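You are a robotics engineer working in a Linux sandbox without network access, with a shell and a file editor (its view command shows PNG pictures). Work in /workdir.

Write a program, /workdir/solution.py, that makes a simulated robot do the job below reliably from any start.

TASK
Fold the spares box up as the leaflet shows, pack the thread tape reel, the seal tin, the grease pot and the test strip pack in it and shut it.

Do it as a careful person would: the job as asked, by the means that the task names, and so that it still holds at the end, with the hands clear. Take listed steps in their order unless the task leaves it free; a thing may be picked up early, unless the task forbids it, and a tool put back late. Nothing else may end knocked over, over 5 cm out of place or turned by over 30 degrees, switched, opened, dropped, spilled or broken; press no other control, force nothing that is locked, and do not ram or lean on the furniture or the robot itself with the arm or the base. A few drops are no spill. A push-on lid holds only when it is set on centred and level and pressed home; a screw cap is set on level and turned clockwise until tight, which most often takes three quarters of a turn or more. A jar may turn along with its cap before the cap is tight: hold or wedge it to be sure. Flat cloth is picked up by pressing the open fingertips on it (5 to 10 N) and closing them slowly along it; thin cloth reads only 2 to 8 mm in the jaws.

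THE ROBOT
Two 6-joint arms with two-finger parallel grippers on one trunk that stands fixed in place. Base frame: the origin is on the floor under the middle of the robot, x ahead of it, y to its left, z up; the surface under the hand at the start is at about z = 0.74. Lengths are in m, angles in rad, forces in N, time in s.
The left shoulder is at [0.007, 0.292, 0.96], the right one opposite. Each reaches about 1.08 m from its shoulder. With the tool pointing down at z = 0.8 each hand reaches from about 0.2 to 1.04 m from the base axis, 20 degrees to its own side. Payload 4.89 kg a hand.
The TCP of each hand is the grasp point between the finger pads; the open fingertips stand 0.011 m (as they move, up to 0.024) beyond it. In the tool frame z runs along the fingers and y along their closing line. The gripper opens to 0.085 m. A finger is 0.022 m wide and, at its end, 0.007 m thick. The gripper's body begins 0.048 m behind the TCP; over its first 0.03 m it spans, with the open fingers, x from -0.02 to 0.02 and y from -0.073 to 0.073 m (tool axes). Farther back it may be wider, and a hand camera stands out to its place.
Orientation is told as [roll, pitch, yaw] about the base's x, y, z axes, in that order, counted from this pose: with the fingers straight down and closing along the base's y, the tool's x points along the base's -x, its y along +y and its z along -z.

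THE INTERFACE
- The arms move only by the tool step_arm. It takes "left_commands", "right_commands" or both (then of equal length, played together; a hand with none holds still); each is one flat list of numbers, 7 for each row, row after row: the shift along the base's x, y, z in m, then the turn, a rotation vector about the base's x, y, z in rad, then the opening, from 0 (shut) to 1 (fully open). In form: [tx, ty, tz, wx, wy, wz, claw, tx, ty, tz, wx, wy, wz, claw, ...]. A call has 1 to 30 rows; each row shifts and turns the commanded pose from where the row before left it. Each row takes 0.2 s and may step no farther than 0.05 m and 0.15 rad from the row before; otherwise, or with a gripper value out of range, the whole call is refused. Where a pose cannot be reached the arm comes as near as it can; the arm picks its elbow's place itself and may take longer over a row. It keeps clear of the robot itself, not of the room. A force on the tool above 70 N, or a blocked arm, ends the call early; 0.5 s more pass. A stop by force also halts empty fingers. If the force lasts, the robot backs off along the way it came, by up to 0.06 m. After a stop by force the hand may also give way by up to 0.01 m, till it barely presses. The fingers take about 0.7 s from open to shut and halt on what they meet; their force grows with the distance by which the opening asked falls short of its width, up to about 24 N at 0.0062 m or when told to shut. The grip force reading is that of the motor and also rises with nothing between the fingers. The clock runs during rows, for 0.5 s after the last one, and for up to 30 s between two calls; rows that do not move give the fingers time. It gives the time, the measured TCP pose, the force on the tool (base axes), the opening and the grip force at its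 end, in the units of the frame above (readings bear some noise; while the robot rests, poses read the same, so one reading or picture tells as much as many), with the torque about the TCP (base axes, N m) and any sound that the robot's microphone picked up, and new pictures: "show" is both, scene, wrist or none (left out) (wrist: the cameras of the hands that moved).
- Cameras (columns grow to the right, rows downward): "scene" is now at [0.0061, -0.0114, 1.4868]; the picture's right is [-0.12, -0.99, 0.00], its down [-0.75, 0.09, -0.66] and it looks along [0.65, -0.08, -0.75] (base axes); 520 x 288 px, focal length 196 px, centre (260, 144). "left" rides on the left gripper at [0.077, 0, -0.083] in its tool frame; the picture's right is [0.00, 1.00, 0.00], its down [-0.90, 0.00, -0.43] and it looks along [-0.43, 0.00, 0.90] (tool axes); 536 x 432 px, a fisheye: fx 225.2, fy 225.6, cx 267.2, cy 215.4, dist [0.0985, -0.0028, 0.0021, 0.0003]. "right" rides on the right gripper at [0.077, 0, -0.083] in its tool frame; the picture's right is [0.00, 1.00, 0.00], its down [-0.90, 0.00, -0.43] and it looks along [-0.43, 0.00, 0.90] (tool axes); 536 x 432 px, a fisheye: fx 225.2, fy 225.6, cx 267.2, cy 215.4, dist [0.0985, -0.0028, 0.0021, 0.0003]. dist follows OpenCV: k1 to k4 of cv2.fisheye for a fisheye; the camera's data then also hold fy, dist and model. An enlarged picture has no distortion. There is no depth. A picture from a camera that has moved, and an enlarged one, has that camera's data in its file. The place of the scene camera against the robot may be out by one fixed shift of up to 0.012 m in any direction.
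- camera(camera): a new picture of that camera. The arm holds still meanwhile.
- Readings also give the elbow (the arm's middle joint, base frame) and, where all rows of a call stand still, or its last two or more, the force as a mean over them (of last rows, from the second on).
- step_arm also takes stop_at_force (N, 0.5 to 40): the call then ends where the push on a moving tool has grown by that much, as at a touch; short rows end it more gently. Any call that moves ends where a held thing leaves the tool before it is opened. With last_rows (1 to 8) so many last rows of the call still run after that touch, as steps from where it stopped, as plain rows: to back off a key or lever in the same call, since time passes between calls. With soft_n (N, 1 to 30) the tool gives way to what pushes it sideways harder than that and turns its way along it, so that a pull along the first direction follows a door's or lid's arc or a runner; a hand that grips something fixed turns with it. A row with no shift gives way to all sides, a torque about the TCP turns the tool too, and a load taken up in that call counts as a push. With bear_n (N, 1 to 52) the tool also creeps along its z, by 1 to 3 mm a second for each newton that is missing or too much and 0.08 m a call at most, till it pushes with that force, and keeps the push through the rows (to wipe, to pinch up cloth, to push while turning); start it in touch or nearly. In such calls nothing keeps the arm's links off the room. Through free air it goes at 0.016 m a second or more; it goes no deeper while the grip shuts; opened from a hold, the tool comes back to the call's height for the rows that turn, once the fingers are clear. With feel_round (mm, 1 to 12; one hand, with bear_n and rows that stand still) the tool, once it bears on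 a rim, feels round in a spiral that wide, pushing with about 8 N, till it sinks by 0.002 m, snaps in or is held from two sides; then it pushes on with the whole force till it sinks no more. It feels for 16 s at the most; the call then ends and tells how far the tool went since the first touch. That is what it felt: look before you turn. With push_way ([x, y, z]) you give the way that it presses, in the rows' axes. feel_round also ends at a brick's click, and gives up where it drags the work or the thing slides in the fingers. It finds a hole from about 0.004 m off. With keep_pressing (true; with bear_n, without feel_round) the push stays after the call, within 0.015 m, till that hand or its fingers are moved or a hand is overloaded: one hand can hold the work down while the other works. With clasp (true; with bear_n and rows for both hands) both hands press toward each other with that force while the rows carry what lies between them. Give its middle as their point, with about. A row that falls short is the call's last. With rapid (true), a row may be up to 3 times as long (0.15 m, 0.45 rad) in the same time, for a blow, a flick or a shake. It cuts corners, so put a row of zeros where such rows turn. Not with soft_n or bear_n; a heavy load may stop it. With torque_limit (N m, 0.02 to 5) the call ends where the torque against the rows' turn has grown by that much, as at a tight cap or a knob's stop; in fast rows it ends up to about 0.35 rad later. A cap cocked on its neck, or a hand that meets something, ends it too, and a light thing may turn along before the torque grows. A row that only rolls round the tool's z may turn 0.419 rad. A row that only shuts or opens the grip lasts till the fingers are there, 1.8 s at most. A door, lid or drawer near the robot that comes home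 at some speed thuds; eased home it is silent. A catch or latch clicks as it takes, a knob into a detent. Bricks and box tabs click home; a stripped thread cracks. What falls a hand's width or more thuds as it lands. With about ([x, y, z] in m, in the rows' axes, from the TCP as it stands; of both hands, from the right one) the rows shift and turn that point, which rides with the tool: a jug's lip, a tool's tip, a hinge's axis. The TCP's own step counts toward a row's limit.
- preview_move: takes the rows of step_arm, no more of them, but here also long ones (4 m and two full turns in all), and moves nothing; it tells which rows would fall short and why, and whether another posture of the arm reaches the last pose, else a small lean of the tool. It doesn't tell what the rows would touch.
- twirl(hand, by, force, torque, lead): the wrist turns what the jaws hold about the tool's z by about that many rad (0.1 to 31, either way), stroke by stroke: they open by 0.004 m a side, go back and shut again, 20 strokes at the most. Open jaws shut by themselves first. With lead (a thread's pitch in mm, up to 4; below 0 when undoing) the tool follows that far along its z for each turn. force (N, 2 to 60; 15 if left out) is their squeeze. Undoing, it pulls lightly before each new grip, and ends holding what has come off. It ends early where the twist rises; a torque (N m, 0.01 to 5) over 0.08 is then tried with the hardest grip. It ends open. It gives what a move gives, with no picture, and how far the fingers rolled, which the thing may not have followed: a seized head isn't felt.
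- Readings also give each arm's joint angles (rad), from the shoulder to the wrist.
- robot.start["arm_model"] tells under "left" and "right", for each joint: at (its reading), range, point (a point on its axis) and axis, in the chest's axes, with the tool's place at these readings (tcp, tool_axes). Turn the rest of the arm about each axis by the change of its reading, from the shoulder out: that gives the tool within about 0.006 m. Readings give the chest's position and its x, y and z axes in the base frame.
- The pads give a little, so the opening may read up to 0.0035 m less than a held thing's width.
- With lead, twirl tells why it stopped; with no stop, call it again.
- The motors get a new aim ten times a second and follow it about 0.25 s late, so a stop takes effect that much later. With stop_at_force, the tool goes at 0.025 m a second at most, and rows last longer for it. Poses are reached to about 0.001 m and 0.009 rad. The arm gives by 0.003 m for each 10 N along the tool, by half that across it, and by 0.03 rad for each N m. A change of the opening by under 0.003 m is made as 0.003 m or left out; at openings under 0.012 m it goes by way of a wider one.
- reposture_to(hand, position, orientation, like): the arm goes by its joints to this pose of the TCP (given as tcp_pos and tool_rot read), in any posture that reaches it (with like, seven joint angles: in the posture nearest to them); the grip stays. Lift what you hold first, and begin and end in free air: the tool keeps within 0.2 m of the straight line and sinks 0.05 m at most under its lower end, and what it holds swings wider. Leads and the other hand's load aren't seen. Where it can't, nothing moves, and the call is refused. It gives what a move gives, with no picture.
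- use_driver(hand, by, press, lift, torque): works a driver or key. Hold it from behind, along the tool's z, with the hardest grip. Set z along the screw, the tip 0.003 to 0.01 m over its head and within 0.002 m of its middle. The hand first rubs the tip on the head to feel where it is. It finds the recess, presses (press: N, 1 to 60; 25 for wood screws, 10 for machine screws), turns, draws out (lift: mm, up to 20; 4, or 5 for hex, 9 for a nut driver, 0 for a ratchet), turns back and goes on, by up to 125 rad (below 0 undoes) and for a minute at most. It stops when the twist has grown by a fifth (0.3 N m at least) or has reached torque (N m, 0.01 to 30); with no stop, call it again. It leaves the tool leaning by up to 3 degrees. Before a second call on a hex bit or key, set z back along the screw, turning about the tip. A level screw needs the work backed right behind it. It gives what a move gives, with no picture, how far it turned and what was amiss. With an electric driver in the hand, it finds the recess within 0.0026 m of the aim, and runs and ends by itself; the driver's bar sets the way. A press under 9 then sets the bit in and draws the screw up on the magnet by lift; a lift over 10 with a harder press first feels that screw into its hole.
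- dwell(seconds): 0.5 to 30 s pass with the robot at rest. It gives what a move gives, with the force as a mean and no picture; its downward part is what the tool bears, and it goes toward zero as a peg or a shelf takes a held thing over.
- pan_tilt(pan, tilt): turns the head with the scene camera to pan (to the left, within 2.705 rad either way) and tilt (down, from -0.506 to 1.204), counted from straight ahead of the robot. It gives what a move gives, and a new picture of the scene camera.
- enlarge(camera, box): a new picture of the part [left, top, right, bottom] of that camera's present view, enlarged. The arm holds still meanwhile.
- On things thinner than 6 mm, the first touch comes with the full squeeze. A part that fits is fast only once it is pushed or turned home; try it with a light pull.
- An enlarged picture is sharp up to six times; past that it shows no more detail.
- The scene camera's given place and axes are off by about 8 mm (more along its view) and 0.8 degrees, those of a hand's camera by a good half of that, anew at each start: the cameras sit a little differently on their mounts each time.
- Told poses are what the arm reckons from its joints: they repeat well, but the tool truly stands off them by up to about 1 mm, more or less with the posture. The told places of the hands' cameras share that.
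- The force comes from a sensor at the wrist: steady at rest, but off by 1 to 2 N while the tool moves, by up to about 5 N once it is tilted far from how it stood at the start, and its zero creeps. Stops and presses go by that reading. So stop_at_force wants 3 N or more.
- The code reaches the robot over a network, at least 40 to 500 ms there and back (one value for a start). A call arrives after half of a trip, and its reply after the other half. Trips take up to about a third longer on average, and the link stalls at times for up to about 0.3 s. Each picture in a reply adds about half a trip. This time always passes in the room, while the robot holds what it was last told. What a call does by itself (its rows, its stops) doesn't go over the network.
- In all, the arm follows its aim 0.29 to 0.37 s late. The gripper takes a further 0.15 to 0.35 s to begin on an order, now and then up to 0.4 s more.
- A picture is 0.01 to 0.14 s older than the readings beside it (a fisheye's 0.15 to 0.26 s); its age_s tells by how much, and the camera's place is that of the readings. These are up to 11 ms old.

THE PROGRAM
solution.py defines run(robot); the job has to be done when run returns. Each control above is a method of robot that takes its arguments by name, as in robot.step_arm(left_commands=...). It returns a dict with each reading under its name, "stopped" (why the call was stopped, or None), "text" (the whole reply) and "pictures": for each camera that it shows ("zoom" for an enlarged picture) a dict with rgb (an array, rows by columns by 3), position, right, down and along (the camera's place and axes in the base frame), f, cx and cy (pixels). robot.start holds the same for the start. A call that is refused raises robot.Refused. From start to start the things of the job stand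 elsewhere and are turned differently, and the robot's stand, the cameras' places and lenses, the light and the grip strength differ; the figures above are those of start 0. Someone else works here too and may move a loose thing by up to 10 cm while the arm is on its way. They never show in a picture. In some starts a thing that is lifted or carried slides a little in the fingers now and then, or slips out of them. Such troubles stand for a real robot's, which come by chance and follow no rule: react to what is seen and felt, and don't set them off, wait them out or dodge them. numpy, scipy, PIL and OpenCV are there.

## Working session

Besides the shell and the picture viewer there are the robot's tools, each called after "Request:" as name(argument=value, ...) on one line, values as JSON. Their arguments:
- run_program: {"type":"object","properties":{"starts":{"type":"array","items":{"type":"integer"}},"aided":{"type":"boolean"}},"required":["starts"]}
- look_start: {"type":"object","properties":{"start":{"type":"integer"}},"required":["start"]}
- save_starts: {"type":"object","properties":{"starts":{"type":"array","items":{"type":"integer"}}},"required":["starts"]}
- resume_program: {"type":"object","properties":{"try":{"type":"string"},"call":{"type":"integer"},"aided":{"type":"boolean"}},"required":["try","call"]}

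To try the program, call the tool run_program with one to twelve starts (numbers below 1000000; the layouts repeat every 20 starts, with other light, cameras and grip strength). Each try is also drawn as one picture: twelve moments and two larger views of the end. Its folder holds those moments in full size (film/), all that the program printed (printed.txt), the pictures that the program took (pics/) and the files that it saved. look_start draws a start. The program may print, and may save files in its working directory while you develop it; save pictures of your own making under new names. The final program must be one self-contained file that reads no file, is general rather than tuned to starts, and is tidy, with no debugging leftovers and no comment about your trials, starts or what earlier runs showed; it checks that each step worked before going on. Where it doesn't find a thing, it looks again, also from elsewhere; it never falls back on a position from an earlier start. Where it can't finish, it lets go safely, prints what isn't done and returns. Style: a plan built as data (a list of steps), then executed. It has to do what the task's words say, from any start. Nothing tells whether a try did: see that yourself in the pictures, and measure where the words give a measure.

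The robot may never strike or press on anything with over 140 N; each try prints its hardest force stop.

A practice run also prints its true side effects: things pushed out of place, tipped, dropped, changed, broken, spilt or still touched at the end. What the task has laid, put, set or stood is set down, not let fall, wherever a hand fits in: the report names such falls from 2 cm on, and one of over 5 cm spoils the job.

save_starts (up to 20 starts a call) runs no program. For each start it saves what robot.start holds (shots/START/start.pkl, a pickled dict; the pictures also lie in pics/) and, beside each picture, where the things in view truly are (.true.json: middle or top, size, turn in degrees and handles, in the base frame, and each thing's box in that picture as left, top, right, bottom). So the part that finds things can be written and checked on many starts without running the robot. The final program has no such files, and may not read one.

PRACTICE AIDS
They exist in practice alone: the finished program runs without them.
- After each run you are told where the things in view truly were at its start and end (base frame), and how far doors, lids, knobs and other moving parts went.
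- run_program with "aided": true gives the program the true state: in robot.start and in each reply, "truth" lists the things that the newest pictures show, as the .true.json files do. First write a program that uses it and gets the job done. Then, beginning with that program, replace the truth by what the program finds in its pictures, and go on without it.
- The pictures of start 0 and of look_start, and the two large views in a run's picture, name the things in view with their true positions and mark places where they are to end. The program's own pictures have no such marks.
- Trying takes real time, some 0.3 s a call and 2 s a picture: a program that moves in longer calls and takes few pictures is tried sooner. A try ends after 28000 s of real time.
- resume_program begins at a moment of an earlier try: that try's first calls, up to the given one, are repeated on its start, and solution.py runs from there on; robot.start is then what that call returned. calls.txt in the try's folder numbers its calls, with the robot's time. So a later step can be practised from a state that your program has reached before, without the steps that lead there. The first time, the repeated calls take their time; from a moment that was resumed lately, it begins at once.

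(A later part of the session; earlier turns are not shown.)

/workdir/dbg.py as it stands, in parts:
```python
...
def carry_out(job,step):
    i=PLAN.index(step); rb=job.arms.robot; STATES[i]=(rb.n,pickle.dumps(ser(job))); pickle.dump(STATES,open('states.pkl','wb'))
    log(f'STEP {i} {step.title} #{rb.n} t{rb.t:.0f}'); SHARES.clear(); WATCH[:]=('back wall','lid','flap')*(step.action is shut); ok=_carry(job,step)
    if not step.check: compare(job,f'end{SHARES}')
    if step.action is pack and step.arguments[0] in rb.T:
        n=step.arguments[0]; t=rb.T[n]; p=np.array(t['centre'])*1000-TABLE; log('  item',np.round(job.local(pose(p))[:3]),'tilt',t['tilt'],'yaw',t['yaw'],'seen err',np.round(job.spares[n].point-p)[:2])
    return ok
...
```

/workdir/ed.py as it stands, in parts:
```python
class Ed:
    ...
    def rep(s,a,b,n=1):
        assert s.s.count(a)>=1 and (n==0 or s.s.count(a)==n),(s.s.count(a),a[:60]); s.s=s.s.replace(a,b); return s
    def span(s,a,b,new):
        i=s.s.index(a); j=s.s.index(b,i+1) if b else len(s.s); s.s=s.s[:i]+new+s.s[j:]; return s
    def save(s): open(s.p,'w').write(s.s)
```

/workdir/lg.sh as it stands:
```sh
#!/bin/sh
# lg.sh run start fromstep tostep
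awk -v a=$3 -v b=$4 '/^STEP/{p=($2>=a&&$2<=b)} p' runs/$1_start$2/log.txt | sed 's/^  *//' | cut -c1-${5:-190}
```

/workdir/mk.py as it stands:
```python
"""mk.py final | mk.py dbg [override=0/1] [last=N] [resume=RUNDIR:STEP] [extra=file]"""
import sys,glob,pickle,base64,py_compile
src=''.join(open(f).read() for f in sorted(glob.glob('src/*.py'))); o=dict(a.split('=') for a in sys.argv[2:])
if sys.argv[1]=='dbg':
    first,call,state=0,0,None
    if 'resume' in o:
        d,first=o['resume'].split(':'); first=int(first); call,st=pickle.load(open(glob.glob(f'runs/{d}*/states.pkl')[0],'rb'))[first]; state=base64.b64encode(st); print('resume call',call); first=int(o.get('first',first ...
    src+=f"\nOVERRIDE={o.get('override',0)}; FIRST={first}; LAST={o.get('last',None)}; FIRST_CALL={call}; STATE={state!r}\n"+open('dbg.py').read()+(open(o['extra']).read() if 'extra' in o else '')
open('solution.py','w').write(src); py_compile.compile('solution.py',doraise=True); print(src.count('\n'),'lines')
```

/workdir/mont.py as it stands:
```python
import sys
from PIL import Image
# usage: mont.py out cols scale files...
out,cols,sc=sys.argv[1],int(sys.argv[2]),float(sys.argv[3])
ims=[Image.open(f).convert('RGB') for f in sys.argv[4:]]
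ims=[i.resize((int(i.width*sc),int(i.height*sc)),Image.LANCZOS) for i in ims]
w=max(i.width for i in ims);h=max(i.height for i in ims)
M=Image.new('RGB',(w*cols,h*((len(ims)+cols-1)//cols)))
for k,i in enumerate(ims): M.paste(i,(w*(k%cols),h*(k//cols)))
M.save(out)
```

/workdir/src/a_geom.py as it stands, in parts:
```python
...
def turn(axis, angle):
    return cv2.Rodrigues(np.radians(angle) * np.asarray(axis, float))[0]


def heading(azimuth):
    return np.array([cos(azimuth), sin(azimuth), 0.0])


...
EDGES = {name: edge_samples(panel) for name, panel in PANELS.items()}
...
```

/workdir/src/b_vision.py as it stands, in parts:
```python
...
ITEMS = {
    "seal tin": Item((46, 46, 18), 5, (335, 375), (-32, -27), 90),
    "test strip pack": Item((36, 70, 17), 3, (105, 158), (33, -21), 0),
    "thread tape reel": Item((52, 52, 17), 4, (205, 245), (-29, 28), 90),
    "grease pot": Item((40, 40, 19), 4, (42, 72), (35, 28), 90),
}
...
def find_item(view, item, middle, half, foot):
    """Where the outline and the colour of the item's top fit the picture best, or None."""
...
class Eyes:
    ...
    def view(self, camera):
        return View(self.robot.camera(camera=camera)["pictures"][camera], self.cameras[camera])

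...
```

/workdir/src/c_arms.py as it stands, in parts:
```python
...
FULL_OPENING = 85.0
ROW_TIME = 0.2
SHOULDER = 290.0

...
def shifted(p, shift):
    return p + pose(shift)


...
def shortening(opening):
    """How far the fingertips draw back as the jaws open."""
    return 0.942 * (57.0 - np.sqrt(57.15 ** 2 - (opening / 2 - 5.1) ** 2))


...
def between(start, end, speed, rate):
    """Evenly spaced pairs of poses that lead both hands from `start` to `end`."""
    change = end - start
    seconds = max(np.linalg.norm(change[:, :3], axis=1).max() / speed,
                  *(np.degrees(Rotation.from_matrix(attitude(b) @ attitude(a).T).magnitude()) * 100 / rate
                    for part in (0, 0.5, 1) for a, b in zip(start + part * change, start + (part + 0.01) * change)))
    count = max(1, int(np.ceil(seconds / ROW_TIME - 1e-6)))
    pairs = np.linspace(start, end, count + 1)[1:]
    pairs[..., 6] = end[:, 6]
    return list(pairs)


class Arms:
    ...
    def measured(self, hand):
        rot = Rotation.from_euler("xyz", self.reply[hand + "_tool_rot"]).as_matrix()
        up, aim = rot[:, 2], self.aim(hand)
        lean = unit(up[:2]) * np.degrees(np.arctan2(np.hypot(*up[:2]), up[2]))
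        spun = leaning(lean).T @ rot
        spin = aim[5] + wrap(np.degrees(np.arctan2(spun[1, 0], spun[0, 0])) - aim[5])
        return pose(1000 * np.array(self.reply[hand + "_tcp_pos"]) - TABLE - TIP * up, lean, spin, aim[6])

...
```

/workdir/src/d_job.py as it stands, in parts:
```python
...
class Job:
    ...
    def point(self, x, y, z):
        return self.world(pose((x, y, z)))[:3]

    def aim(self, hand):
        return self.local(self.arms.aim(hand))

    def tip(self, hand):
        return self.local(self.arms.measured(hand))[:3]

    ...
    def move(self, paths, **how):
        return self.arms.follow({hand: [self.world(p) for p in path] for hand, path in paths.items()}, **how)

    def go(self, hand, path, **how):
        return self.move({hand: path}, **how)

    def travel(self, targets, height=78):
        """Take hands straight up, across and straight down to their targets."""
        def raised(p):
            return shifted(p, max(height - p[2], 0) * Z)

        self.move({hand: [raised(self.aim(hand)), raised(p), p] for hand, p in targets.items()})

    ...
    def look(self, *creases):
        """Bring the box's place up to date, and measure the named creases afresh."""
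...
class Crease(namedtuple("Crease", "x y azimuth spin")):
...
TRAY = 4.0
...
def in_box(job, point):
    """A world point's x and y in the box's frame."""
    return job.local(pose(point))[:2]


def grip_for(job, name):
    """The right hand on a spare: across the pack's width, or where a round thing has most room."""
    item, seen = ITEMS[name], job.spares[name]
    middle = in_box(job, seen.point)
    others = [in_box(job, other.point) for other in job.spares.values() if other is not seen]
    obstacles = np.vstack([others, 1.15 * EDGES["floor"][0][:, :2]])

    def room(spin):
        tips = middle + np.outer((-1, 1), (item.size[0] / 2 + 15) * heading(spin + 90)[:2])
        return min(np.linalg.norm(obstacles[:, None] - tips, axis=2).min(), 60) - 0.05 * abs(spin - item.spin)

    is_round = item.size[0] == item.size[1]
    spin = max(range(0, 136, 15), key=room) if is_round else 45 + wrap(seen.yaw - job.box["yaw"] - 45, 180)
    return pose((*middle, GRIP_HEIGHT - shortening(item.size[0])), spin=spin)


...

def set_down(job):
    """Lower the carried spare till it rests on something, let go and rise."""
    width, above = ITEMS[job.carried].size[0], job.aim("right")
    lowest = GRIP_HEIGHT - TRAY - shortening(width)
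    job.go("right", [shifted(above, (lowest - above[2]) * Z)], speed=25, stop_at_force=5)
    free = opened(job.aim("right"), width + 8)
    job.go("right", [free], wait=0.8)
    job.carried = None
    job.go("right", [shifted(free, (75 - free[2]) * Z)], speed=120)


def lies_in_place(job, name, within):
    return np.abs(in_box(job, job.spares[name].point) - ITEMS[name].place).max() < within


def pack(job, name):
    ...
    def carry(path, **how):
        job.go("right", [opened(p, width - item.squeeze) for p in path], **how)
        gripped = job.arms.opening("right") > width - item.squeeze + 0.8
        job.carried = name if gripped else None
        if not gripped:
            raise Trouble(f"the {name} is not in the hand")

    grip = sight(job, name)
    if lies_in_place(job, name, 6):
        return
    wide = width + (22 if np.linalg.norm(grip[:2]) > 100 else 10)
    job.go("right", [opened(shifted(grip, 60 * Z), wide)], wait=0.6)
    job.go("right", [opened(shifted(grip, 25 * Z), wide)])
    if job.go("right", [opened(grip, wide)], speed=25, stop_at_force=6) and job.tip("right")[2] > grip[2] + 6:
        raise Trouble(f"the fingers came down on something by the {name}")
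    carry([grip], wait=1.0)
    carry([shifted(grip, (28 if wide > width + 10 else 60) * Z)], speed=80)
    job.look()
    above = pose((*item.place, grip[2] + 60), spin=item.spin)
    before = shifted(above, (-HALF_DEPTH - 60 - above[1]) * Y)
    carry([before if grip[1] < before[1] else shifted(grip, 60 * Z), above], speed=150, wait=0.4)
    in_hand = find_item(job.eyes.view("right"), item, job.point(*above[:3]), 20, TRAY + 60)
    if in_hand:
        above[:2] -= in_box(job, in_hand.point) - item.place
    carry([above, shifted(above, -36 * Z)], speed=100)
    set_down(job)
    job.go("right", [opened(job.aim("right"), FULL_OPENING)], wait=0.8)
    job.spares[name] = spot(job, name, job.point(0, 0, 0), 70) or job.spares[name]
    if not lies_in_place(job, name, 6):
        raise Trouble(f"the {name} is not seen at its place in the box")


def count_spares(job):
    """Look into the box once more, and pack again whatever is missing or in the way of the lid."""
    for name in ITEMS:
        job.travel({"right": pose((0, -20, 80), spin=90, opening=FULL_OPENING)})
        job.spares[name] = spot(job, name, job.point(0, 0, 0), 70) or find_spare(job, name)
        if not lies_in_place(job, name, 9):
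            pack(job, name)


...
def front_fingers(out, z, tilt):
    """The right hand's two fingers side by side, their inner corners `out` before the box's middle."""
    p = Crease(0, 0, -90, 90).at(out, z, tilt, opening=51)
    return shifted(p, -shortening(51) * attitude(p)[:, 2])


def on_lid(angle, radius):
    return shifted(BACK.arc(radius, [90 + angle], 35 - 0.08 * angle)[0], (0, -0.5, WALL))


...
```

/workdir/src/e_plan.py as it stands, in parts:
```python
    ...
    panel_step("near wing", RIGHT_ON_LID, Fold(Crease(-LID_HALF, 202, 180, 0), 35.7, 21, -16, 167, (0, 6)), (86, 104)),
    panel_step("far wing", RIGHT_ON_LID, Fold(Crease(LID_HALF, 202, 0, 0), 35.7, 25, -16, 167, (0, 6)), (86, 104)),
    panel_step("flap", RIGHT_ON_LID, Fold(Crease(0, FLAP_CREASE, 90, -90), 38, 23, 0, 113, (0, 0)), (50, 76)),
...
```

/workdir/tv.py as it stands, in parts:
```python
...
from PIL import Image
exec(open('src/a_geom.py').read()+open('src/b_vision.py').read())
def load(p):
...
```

```bash
cd /workdir; ./lg.sh 053 218 17 17 120 | grep -v stopped; ./lg.sh 053 203 4 4 130 | head -9; ./lg.sh 053 209 16 16 150; ./lg.sh 053 215 16 16 130 | head -6; for s in 200 201 203 209 215 216 217 219; do echo $s $(./lg.sh 053 $s 16 20 130 | grep -E "^item" | sed 's/item//; s/tilt 0//; s/yaw [-0-9.]*//; s/seen err//; s/\.//g'); done
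```

```text
STEP 17 pack the test strip pack #285 t441
#292 R[59.3,-332.4,7.1] F[0,0,0] o35.5g7
#293 R[58.8,-333.6,34.5] F[0,0,-1] o35.5g7
look[0.48, 0.51] #296 at 621 49 1 err -0.1 -0.5 -0.2 LFE~92 WT~87
#297 R[32.7,-21.3,66.7] F[0,0,0] o35.5g7
#299 R[37.8,-21.9,30.6] F[0,0,0] o35.5g6
#300 R[37.8,-21.9,5.6] F[0,0,1] o35.5g7
end[0.48, 0.51] #304 at 621 49 1 err -0.1 -0.5 -0.2 LFE=90 WT=93(87)
item [ 39. -21.  11.] tilt 0 yaw 91.0 seen err [-1. -0.]
STEP 4 fold the far side #57 t68
#61 L[139.1,6.5,-0.5] F[15,-1,0] o0.0
| 62 stopped in row 4 (right hand): the force on the tool passed its limit at 70 N (the readings are from after the stop); the com
look[0.53, 0.71] #71 at 632 12 1 err 0.1 -2.0 -0.7 RS~3 LFE=-10(0) LBE~0
look[0.66, 0.7] #75 at 632 12 1 err -0.0 -1.8 -0.7 RS=0 LFE=-10(0) LBE=-10(0)
#77 R[-1.7,-24.5,7.8] F[-2,-1,37] o0.0
#78 R[-1.8,-24.5,7.8] F[-1,-1,45] o0.0
look[0.63, 0.66] #81 at 632 12 1 err 0.2 -1.7 -0.7 LFE=-10(0) LBE=-10(0)
#85 L[138.8,7.9,-0.7] F[15,-2,1] o0.0
STEP 16 pack the seal tin #252 t394
#264 R[76.7,-410.8,6.3] F[0,0,0] o45.6g21
#265 R[76.6,-411.0,34.2] F[0,0,-1] o45.6g21
look[0.5, 0.52] #268 at 617 3 1 err -0.2 1.6 0.3 LFE~84 RFE~84 FW~87 WT~87
| 269 stopped in row 15 (right hand): the held thing left the tool; the commanded pose is now the measured one
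look[0.45, 0.52] #279 at 617 3 1 err -0.6 0.5 0.1 LFE=90(84) RFE=90(82) FW=89 WT=93(88)
look[0.36, 0.51] #301 at 616 -9 3 err -0.4 -0.0 -0.1 LFE=90(81) RFE=90(81)
#312 R[-111.9,-104.5,5.5] F[0,0,0] o45.2g21
#313 R[-111.9,-104.6,33.2] F[0,0,-1] o45.2g20
look[0.48, 0.52] #316 at 616 -9 3 err -0.8 0.4 -0.1 LFE=90(81) RFE=90(80)
#317 R[-31.6,-26.5,64.8] F[0,0,0] o45.2g21
#319 R[-30.7,-20.2,29.3] F[0,0,0] o45.2g21
| 320 stopped in row 6 (right hand): the force on the tool changed by as much as was asked; the commanded pose now lies on the row's line, as far alon
#320 R[-30.2,-20.4,8.3] F[1,0,1] o45.2g20
end[0.48, 0.52] #324 at 616 -9 3 err -0.8 0.4 -0.1 LFE=90(81) RFE=90(80)
item [-30. -21.  12.] tilt 0 yaw 104.0 seen err [-1. -1.]
STEP 16 pack the seal tin #259 t418
| 266 stopped in row 5 (right hand): the force on the tool changed by as much as was asked; the commanded pose now lies on the row
look[0.41, 0.5] #275 at 603 45 2 err 0.3 -0.6 0.6 LFE=90(81) RFE=90(82) WT=93(85)
#285 R[35.2,-432.8,5.6] F[0,0,1] o45.5g25
#286 R[34.8,-432.5,33.0] F[0,0,0] o45.5g25
look[0.53, 0.58] #289 at 603 45 2 err 1.0 0.5 0.7 LFE~82 RFE~82 WT~85
200 [-33 -25 12] [-0 -2] [ 33 -22 11] [0 0] [-29 29 11] [ 0 -0] [35 29 12] [-1 0]
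201 [-30 -26 12] [-1 -0] [ 33 -24 11] [0 1] [-29 29 11] [-1 -0] [36 28 12] [-1 1]
203 [-32 -24 12] [ 1 -2] [ 35 -21 11] [-1 -0] [-30 30 11] [ 1 -1] [33 31 12] [-0 -2]
209 [-30 -21 12] [-1 -1] [ 34 -24 11] [-1 2] [-29 29 11] [-1 -2] [37 32 12] [-1 -0]
215 [-32 -24 12] [-0 -2] [ 33 -21 11] [1 1] [-30 31 11] [ 0 -1] [34 31 12] [ 0 -1]
216 [-30 -27 12] [-2 -1] [ 37 -22 11] [-1 1] [-28 29 11] [-1 -1] [35 30 12] [-2 -0]
217 [-33 -26 12] [ 0 -1] [ 34 -22 11] [-1 0] [-30 30 11] [-1 -1] [35 31 12] [-1 -1]
219 [-33 -24 12] [ 1 -3] [ 34 -20 11] [-2 -1] [-29 32 11] [ 0 -3] [33 34 12] [ 1 -3]
```

```bash
cd /workdir && ls runs/053_start209/pics | grep png | awk -F_ '$1>=276 && $1<=310' | tr '\n' ' '; sed -n 279,301p runs/053_start209/calls.txt | cut -d' ' -f1,4 | tr '\n' ' '
```

```text
282_zoom.png 283_left.png 284_right.png 288_zoom.png 289_left.png 290_right.png 295_right.png 296_zoom.png 299_right.png 305_zoom.png 306_left.png 307_right.png 279 camera 280 step_arm 281 step_arm 282 camera 283 enlarge 284 enlarge 285 enlarge 286 step_arm 287 step_arm 288 camera 289 step_arm 290 step_arm 291 step_arm 292 step_arm 293 step_arm 294 step_arm 295 step_arm 296 step_arm 297 step_arm 298 step_arm 299 enlarge 300 camera 301 camera 
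```

```bash
cd /workdir && ls runs/053_start209/pics | grep png | awk -F_ '$1>=262 && $1<=276' | tr '\n' ' '; awk '$4=="camera"||$4=="enlarge"{n++; if($1>=276&&$1<=312) printf "%s:%s ", $1, n}' runs/053_start209/calls.txt; ls runs/053_start209/pics | grep png | head -5; ls runs/053_start209/pics | grep -c png
```

```text
262_right.png 264_zoom.png 265_left.png 267_right.png 271_zoom.png 272_left.png 273_right.png 277:116 278:117 279:118 282:119 283:120 284:121 285:122 288:123 299:124 300:125 301:126 304:127 307:128 308:129 000_left.png
000_right.png
000_scene.png
001_scene.png
002_zoom.png
171
```

```bash
cd /workdir && F=$(ls runs/053_start209/pics/*.png | sed -n '122p;126p;130p;131p'); echo $F; python3 mont.py v/a.png 4 0.6 $F
```

```text
runs/053_start209/pics/322_right.png runs/053_start209/pics/328_right.png runs/053_start209/pics/345_right.png runs/053_start209/pics/349_right.png
```

View /workdir/v/a.png

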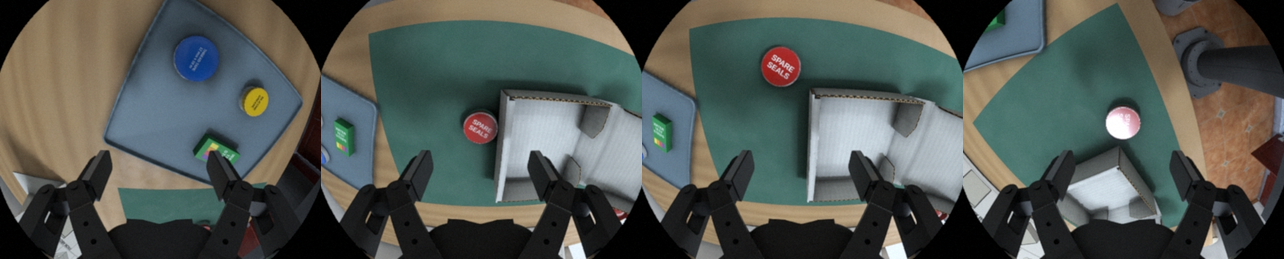

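```bash
cd /workdir && cat > /tmp/e.py <<'EOF'
import sys; sys.path.insert(0,'/workdir')
from ed import Ed
Ed('src/c_arms.py').rep('''ROW_TIME = 0.2
''','''ROW_TIME, JAW_TIME = 0.2, 1.6
''').rep('''.max() / speed,
''','''.max() / speed, JAW_TIME * (np.abs(change[:, 6]).max() > 32),
''').save()
Ed('src/b_vision.py').rep('(-32, -27), 90','(-34, -27), 90').rep('(33, -21), 0','(30, -21), 0').save()
Ed('src/e_plan.py').rep('35.7, 25, -16, 167','35.7, 24, -16, 164').save()
Ed('src/d_job.py').rep('''    others = [in_box(job, other.point) for other in job.spares.values() if other is not seen]
    obstacles = np.vstack([others, 1.15 * EDGES["floor"][0][:, :2]])

    def room(spin):
        tips = middle + np.outer((-1, 1), (item.size[0] / 2 + 15) * heading(spin + 90)[:2])
        return min(np.linalg.norm(obstacles[:, None] - tips, axis=2).min(), 60) - 0.05 * abs(spin - item.spin)
''','''    others = np.array([in_box(job, other.point) for other in job.spares.values() if other is not seen])

    def room(spin):
        fingers = middle + np.outer((-1, -0.7, 0.7, 1), (item.size[0] / 2 + 16) * heading(spin + 90)[:2])
        gaps = (np.linalg.norm(points[:, None] - fingers, axis=2).min() - radius
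                for points, radius in ((others, 25), (EDGES["floor"][0][:, :2], 3)))
        return min(*gaps, 35) - 0.05 * abs(spin - item.spin)
''').rep('''def set_down(job):
    """Lower the carried spare till it rests on something, let go and rise."""
''','''def seat(job, name, lift):
    """Where a spare that is lifted so far sits between the fingers, in the hand's axes, or None."""
    hand = job.arms.measured("right")
    seen = find_item(job.eyes.view("right"), ITEMS[name], hand, 20, TRAY + lift)
    return seen and (seen.point - hand[:3]) * (1, 1, 0) @ turn(Z, hand[5])


def set_down(job):
    """Lower the carried spare till it rests on something, let go and rise."""
''').rep('''    carry([shifted(grip, (28 if wide > width + 10 else 60) * Z)], speed=80)
    job.look()
''','''    first_seat = seat(job, name, 0)
    carry([shifted(grip, (28 if wide > width + 10 else 60) * Z)], speed=80)
    job.look()
''').rep('''    in_hand = find_item(job.eyes.view("right"), item, job.point(*above[:3]), 20, TRAY + 60)
    if in_hand:
        above[:2] -= in_box(job, in_hand.point) - item.place
''','''    last_seat = seat(job, name, 60)
    if first_seat is not None and last_seat is not None:
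        # A few mm that show from the first are the camera's error; the rest is the spare sitting off centre.
        above = shifted(above, turn(Z, item.spin) @ (np.clip(first_seat, -5, 5) - last_seat))
''').rep('lies_in_place(job, name, 6)','lies_in_place(job, name, 5)',2).rep('lies_in_place(job, name, 9)','lies_in_place(job, name, 8)').save()
EOF
python3 /tmp/e.py; cat ed.py; sed -n '/^def shut/,/^def check_shut/p' src/d_job.py
```

```text
class Ed:
    def __init__(s,p): s.p=p; s.s=open(p).read()
    def rep(s,a,b,n=1):
        assert s.s.count(a)>=1 and (n==0 or s.s.count(a)==n),(s.s.count(a),a[:60]); s.s=s.s.replace(a,b); return s
    def span(s,a,b,new):
        i=s.s.index(a); j=s.s.index(b,i+1) if b else len(s.s); s.s=s.s[:i]+new+s.s[j:]; return s
    def save(s): open(s.p,'w').write(s.s)
def shut(job):
    """Push the lid over against the right hand, tuck its flap in behind the front wall and press it home."""
    def on_flap(lid, flap, gap=-2.0):
        state = {**job.box, "x": 0, "y": 0, "yaw": 0, "back wall": 91, "lid": lid, "flap": flap}
        rot, shift = panel_frames(state)["flap"]
        _, y, z = rot @ (0, FLAP_CREASE + 22, -gap) + shift
        return front_fingers(-y, z, 16)

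    job.travel({"right": front_fingers(110, 70, 35)})
    job.box["flap"] = 63
    job.look()
    job.go("right", [front_fingers(90, 39, 35), front_fingers(74, 39, 35)])
    if job.box["lid"] < 20:
        upright = BACK.arc((220, 155, 145, 130, 110, 90, 75), (30, 30, 55, 68, 80, 86, 92), 35)
    else:
        upright = BACK.arc((120, 70, 50, 46, 44), (30, 25, 50, 70, 88), 35)
    job.go("left", upright, speed=90)
    job.go("left", [on_lid(a, 26 + 0.35 * a) for a in (10, 20, 30, 40, 50, 60, 66)], speed=40, wait=0.2)
    job.go("right", [front_fingers(105, 48, 25), front_fingers(110, 80, 16)], speed=60)
    job.box["back wall"] = 91
    job.check({"lid": (58, 74)})
    lid = np.clip(job.box["lid"], 64, 69)
    drift = job.aim("left") - on_lid(lid, 49)
    job.go("right", [on_flap(lid, 62, 14), *(on_flap(lid, a) for a in (62, 75, 90, 105, 120))], speed=30, wait=0.4)
    job.move({"left": [on_lid(a, 49) + drift for a in (70, 73, 75)],
              "right": [on_flap(71, 118), on_flap(76, 113)]}, speed=15, wait=0.2)
    job.go("right", [front_fingers(67, 59, 16), front_fingers(72, 100, 0), front_fingers(38, 100, 0)], speed=80)
    job.move({"left": [job.aim("left"), on_lid(79, 49) + drift],
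              "right": [front_fingers(38, 78, 0), front_fingers(40, 45, 0)]}, speed=20, wait=0.4, stop_at_force=10)
    if job.tip("right")[2] + shortening(51) > WALL + CARD + 4:
        raise Trouble("the lid did not go home")
    job.go("left", [shifted(job.aim("left"), (0, 6, 12))], speed=10, wait=6)
    job.go("right", [front_fingers(38, 50, 0), front_fingers(38, 60, 0)], speed=6)
    job.travel(ASIDE, height=100)
    job.move({hand: [ASIDE[hand]] for hand in HANDS}, wait=4)


def check_shut(job):
```

```bash
cd /workdir && cat > /tmp/e.py <<'EOF'
import sys; sys.path.insert(0,'/workdir')
from ed import Ed
Ed('src/d_job.py').rep('''def shut(job):
    """Push the lid over against the right hand, tuck its flap in behind the front wall and press it home."""
''','''def tuck_flap(job):
    """Push the lid over while the right hand backs the box, and steer its flap in behind the front wall."""
''').rep('''    job.travel({"right": front_fingers(110, 70, 35)})
    job.box["flap"] = 63
    job.look()
''','').span('''    job.move({"left": [job.aim("left"), on_lid(79, 49) + drift],''','''    if job.tip("right")[2] + shortening(51)''','''    job.go("left", [on_lid(79, 49) + drift], speed=20)


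def shut(job):
    """Tuck the flap in unless it is in already, press the lid home and let its creases set."""
    ajar = job.box["back wall"] + job.box["lid"] > 168
    job.box["flap"] = 90 if ajar else 63
    job.travel({"right": front_fingers(110, 70, 35)})
    job.look()
    if not ajar:
        tuck_flap(job)
    job.travel({"right": front_fingers(38, 100, 0)}, height=96)
    job.go("right", [front_fingers(40, 45, 0)], speed=20, wait=0.4, stop_at_force=10 + 3 * job.attempt)
''').save()
EOF
python3 /tmp/e.py && python3 mock.py 2>&1 | tail -3 && python3 mk.py dbg
```

```text
20 count the spares (215.0, 'finger', 'w3') (190.0, 'finger', 'block') (0.59, 2) (0.53, 2)
21 shut the lid (42.0, 'block', 'w3') (23.0, 'block', 'block') (0.52, 2) (0.54, 2)
[444.40000000000003]
1241 lines
```

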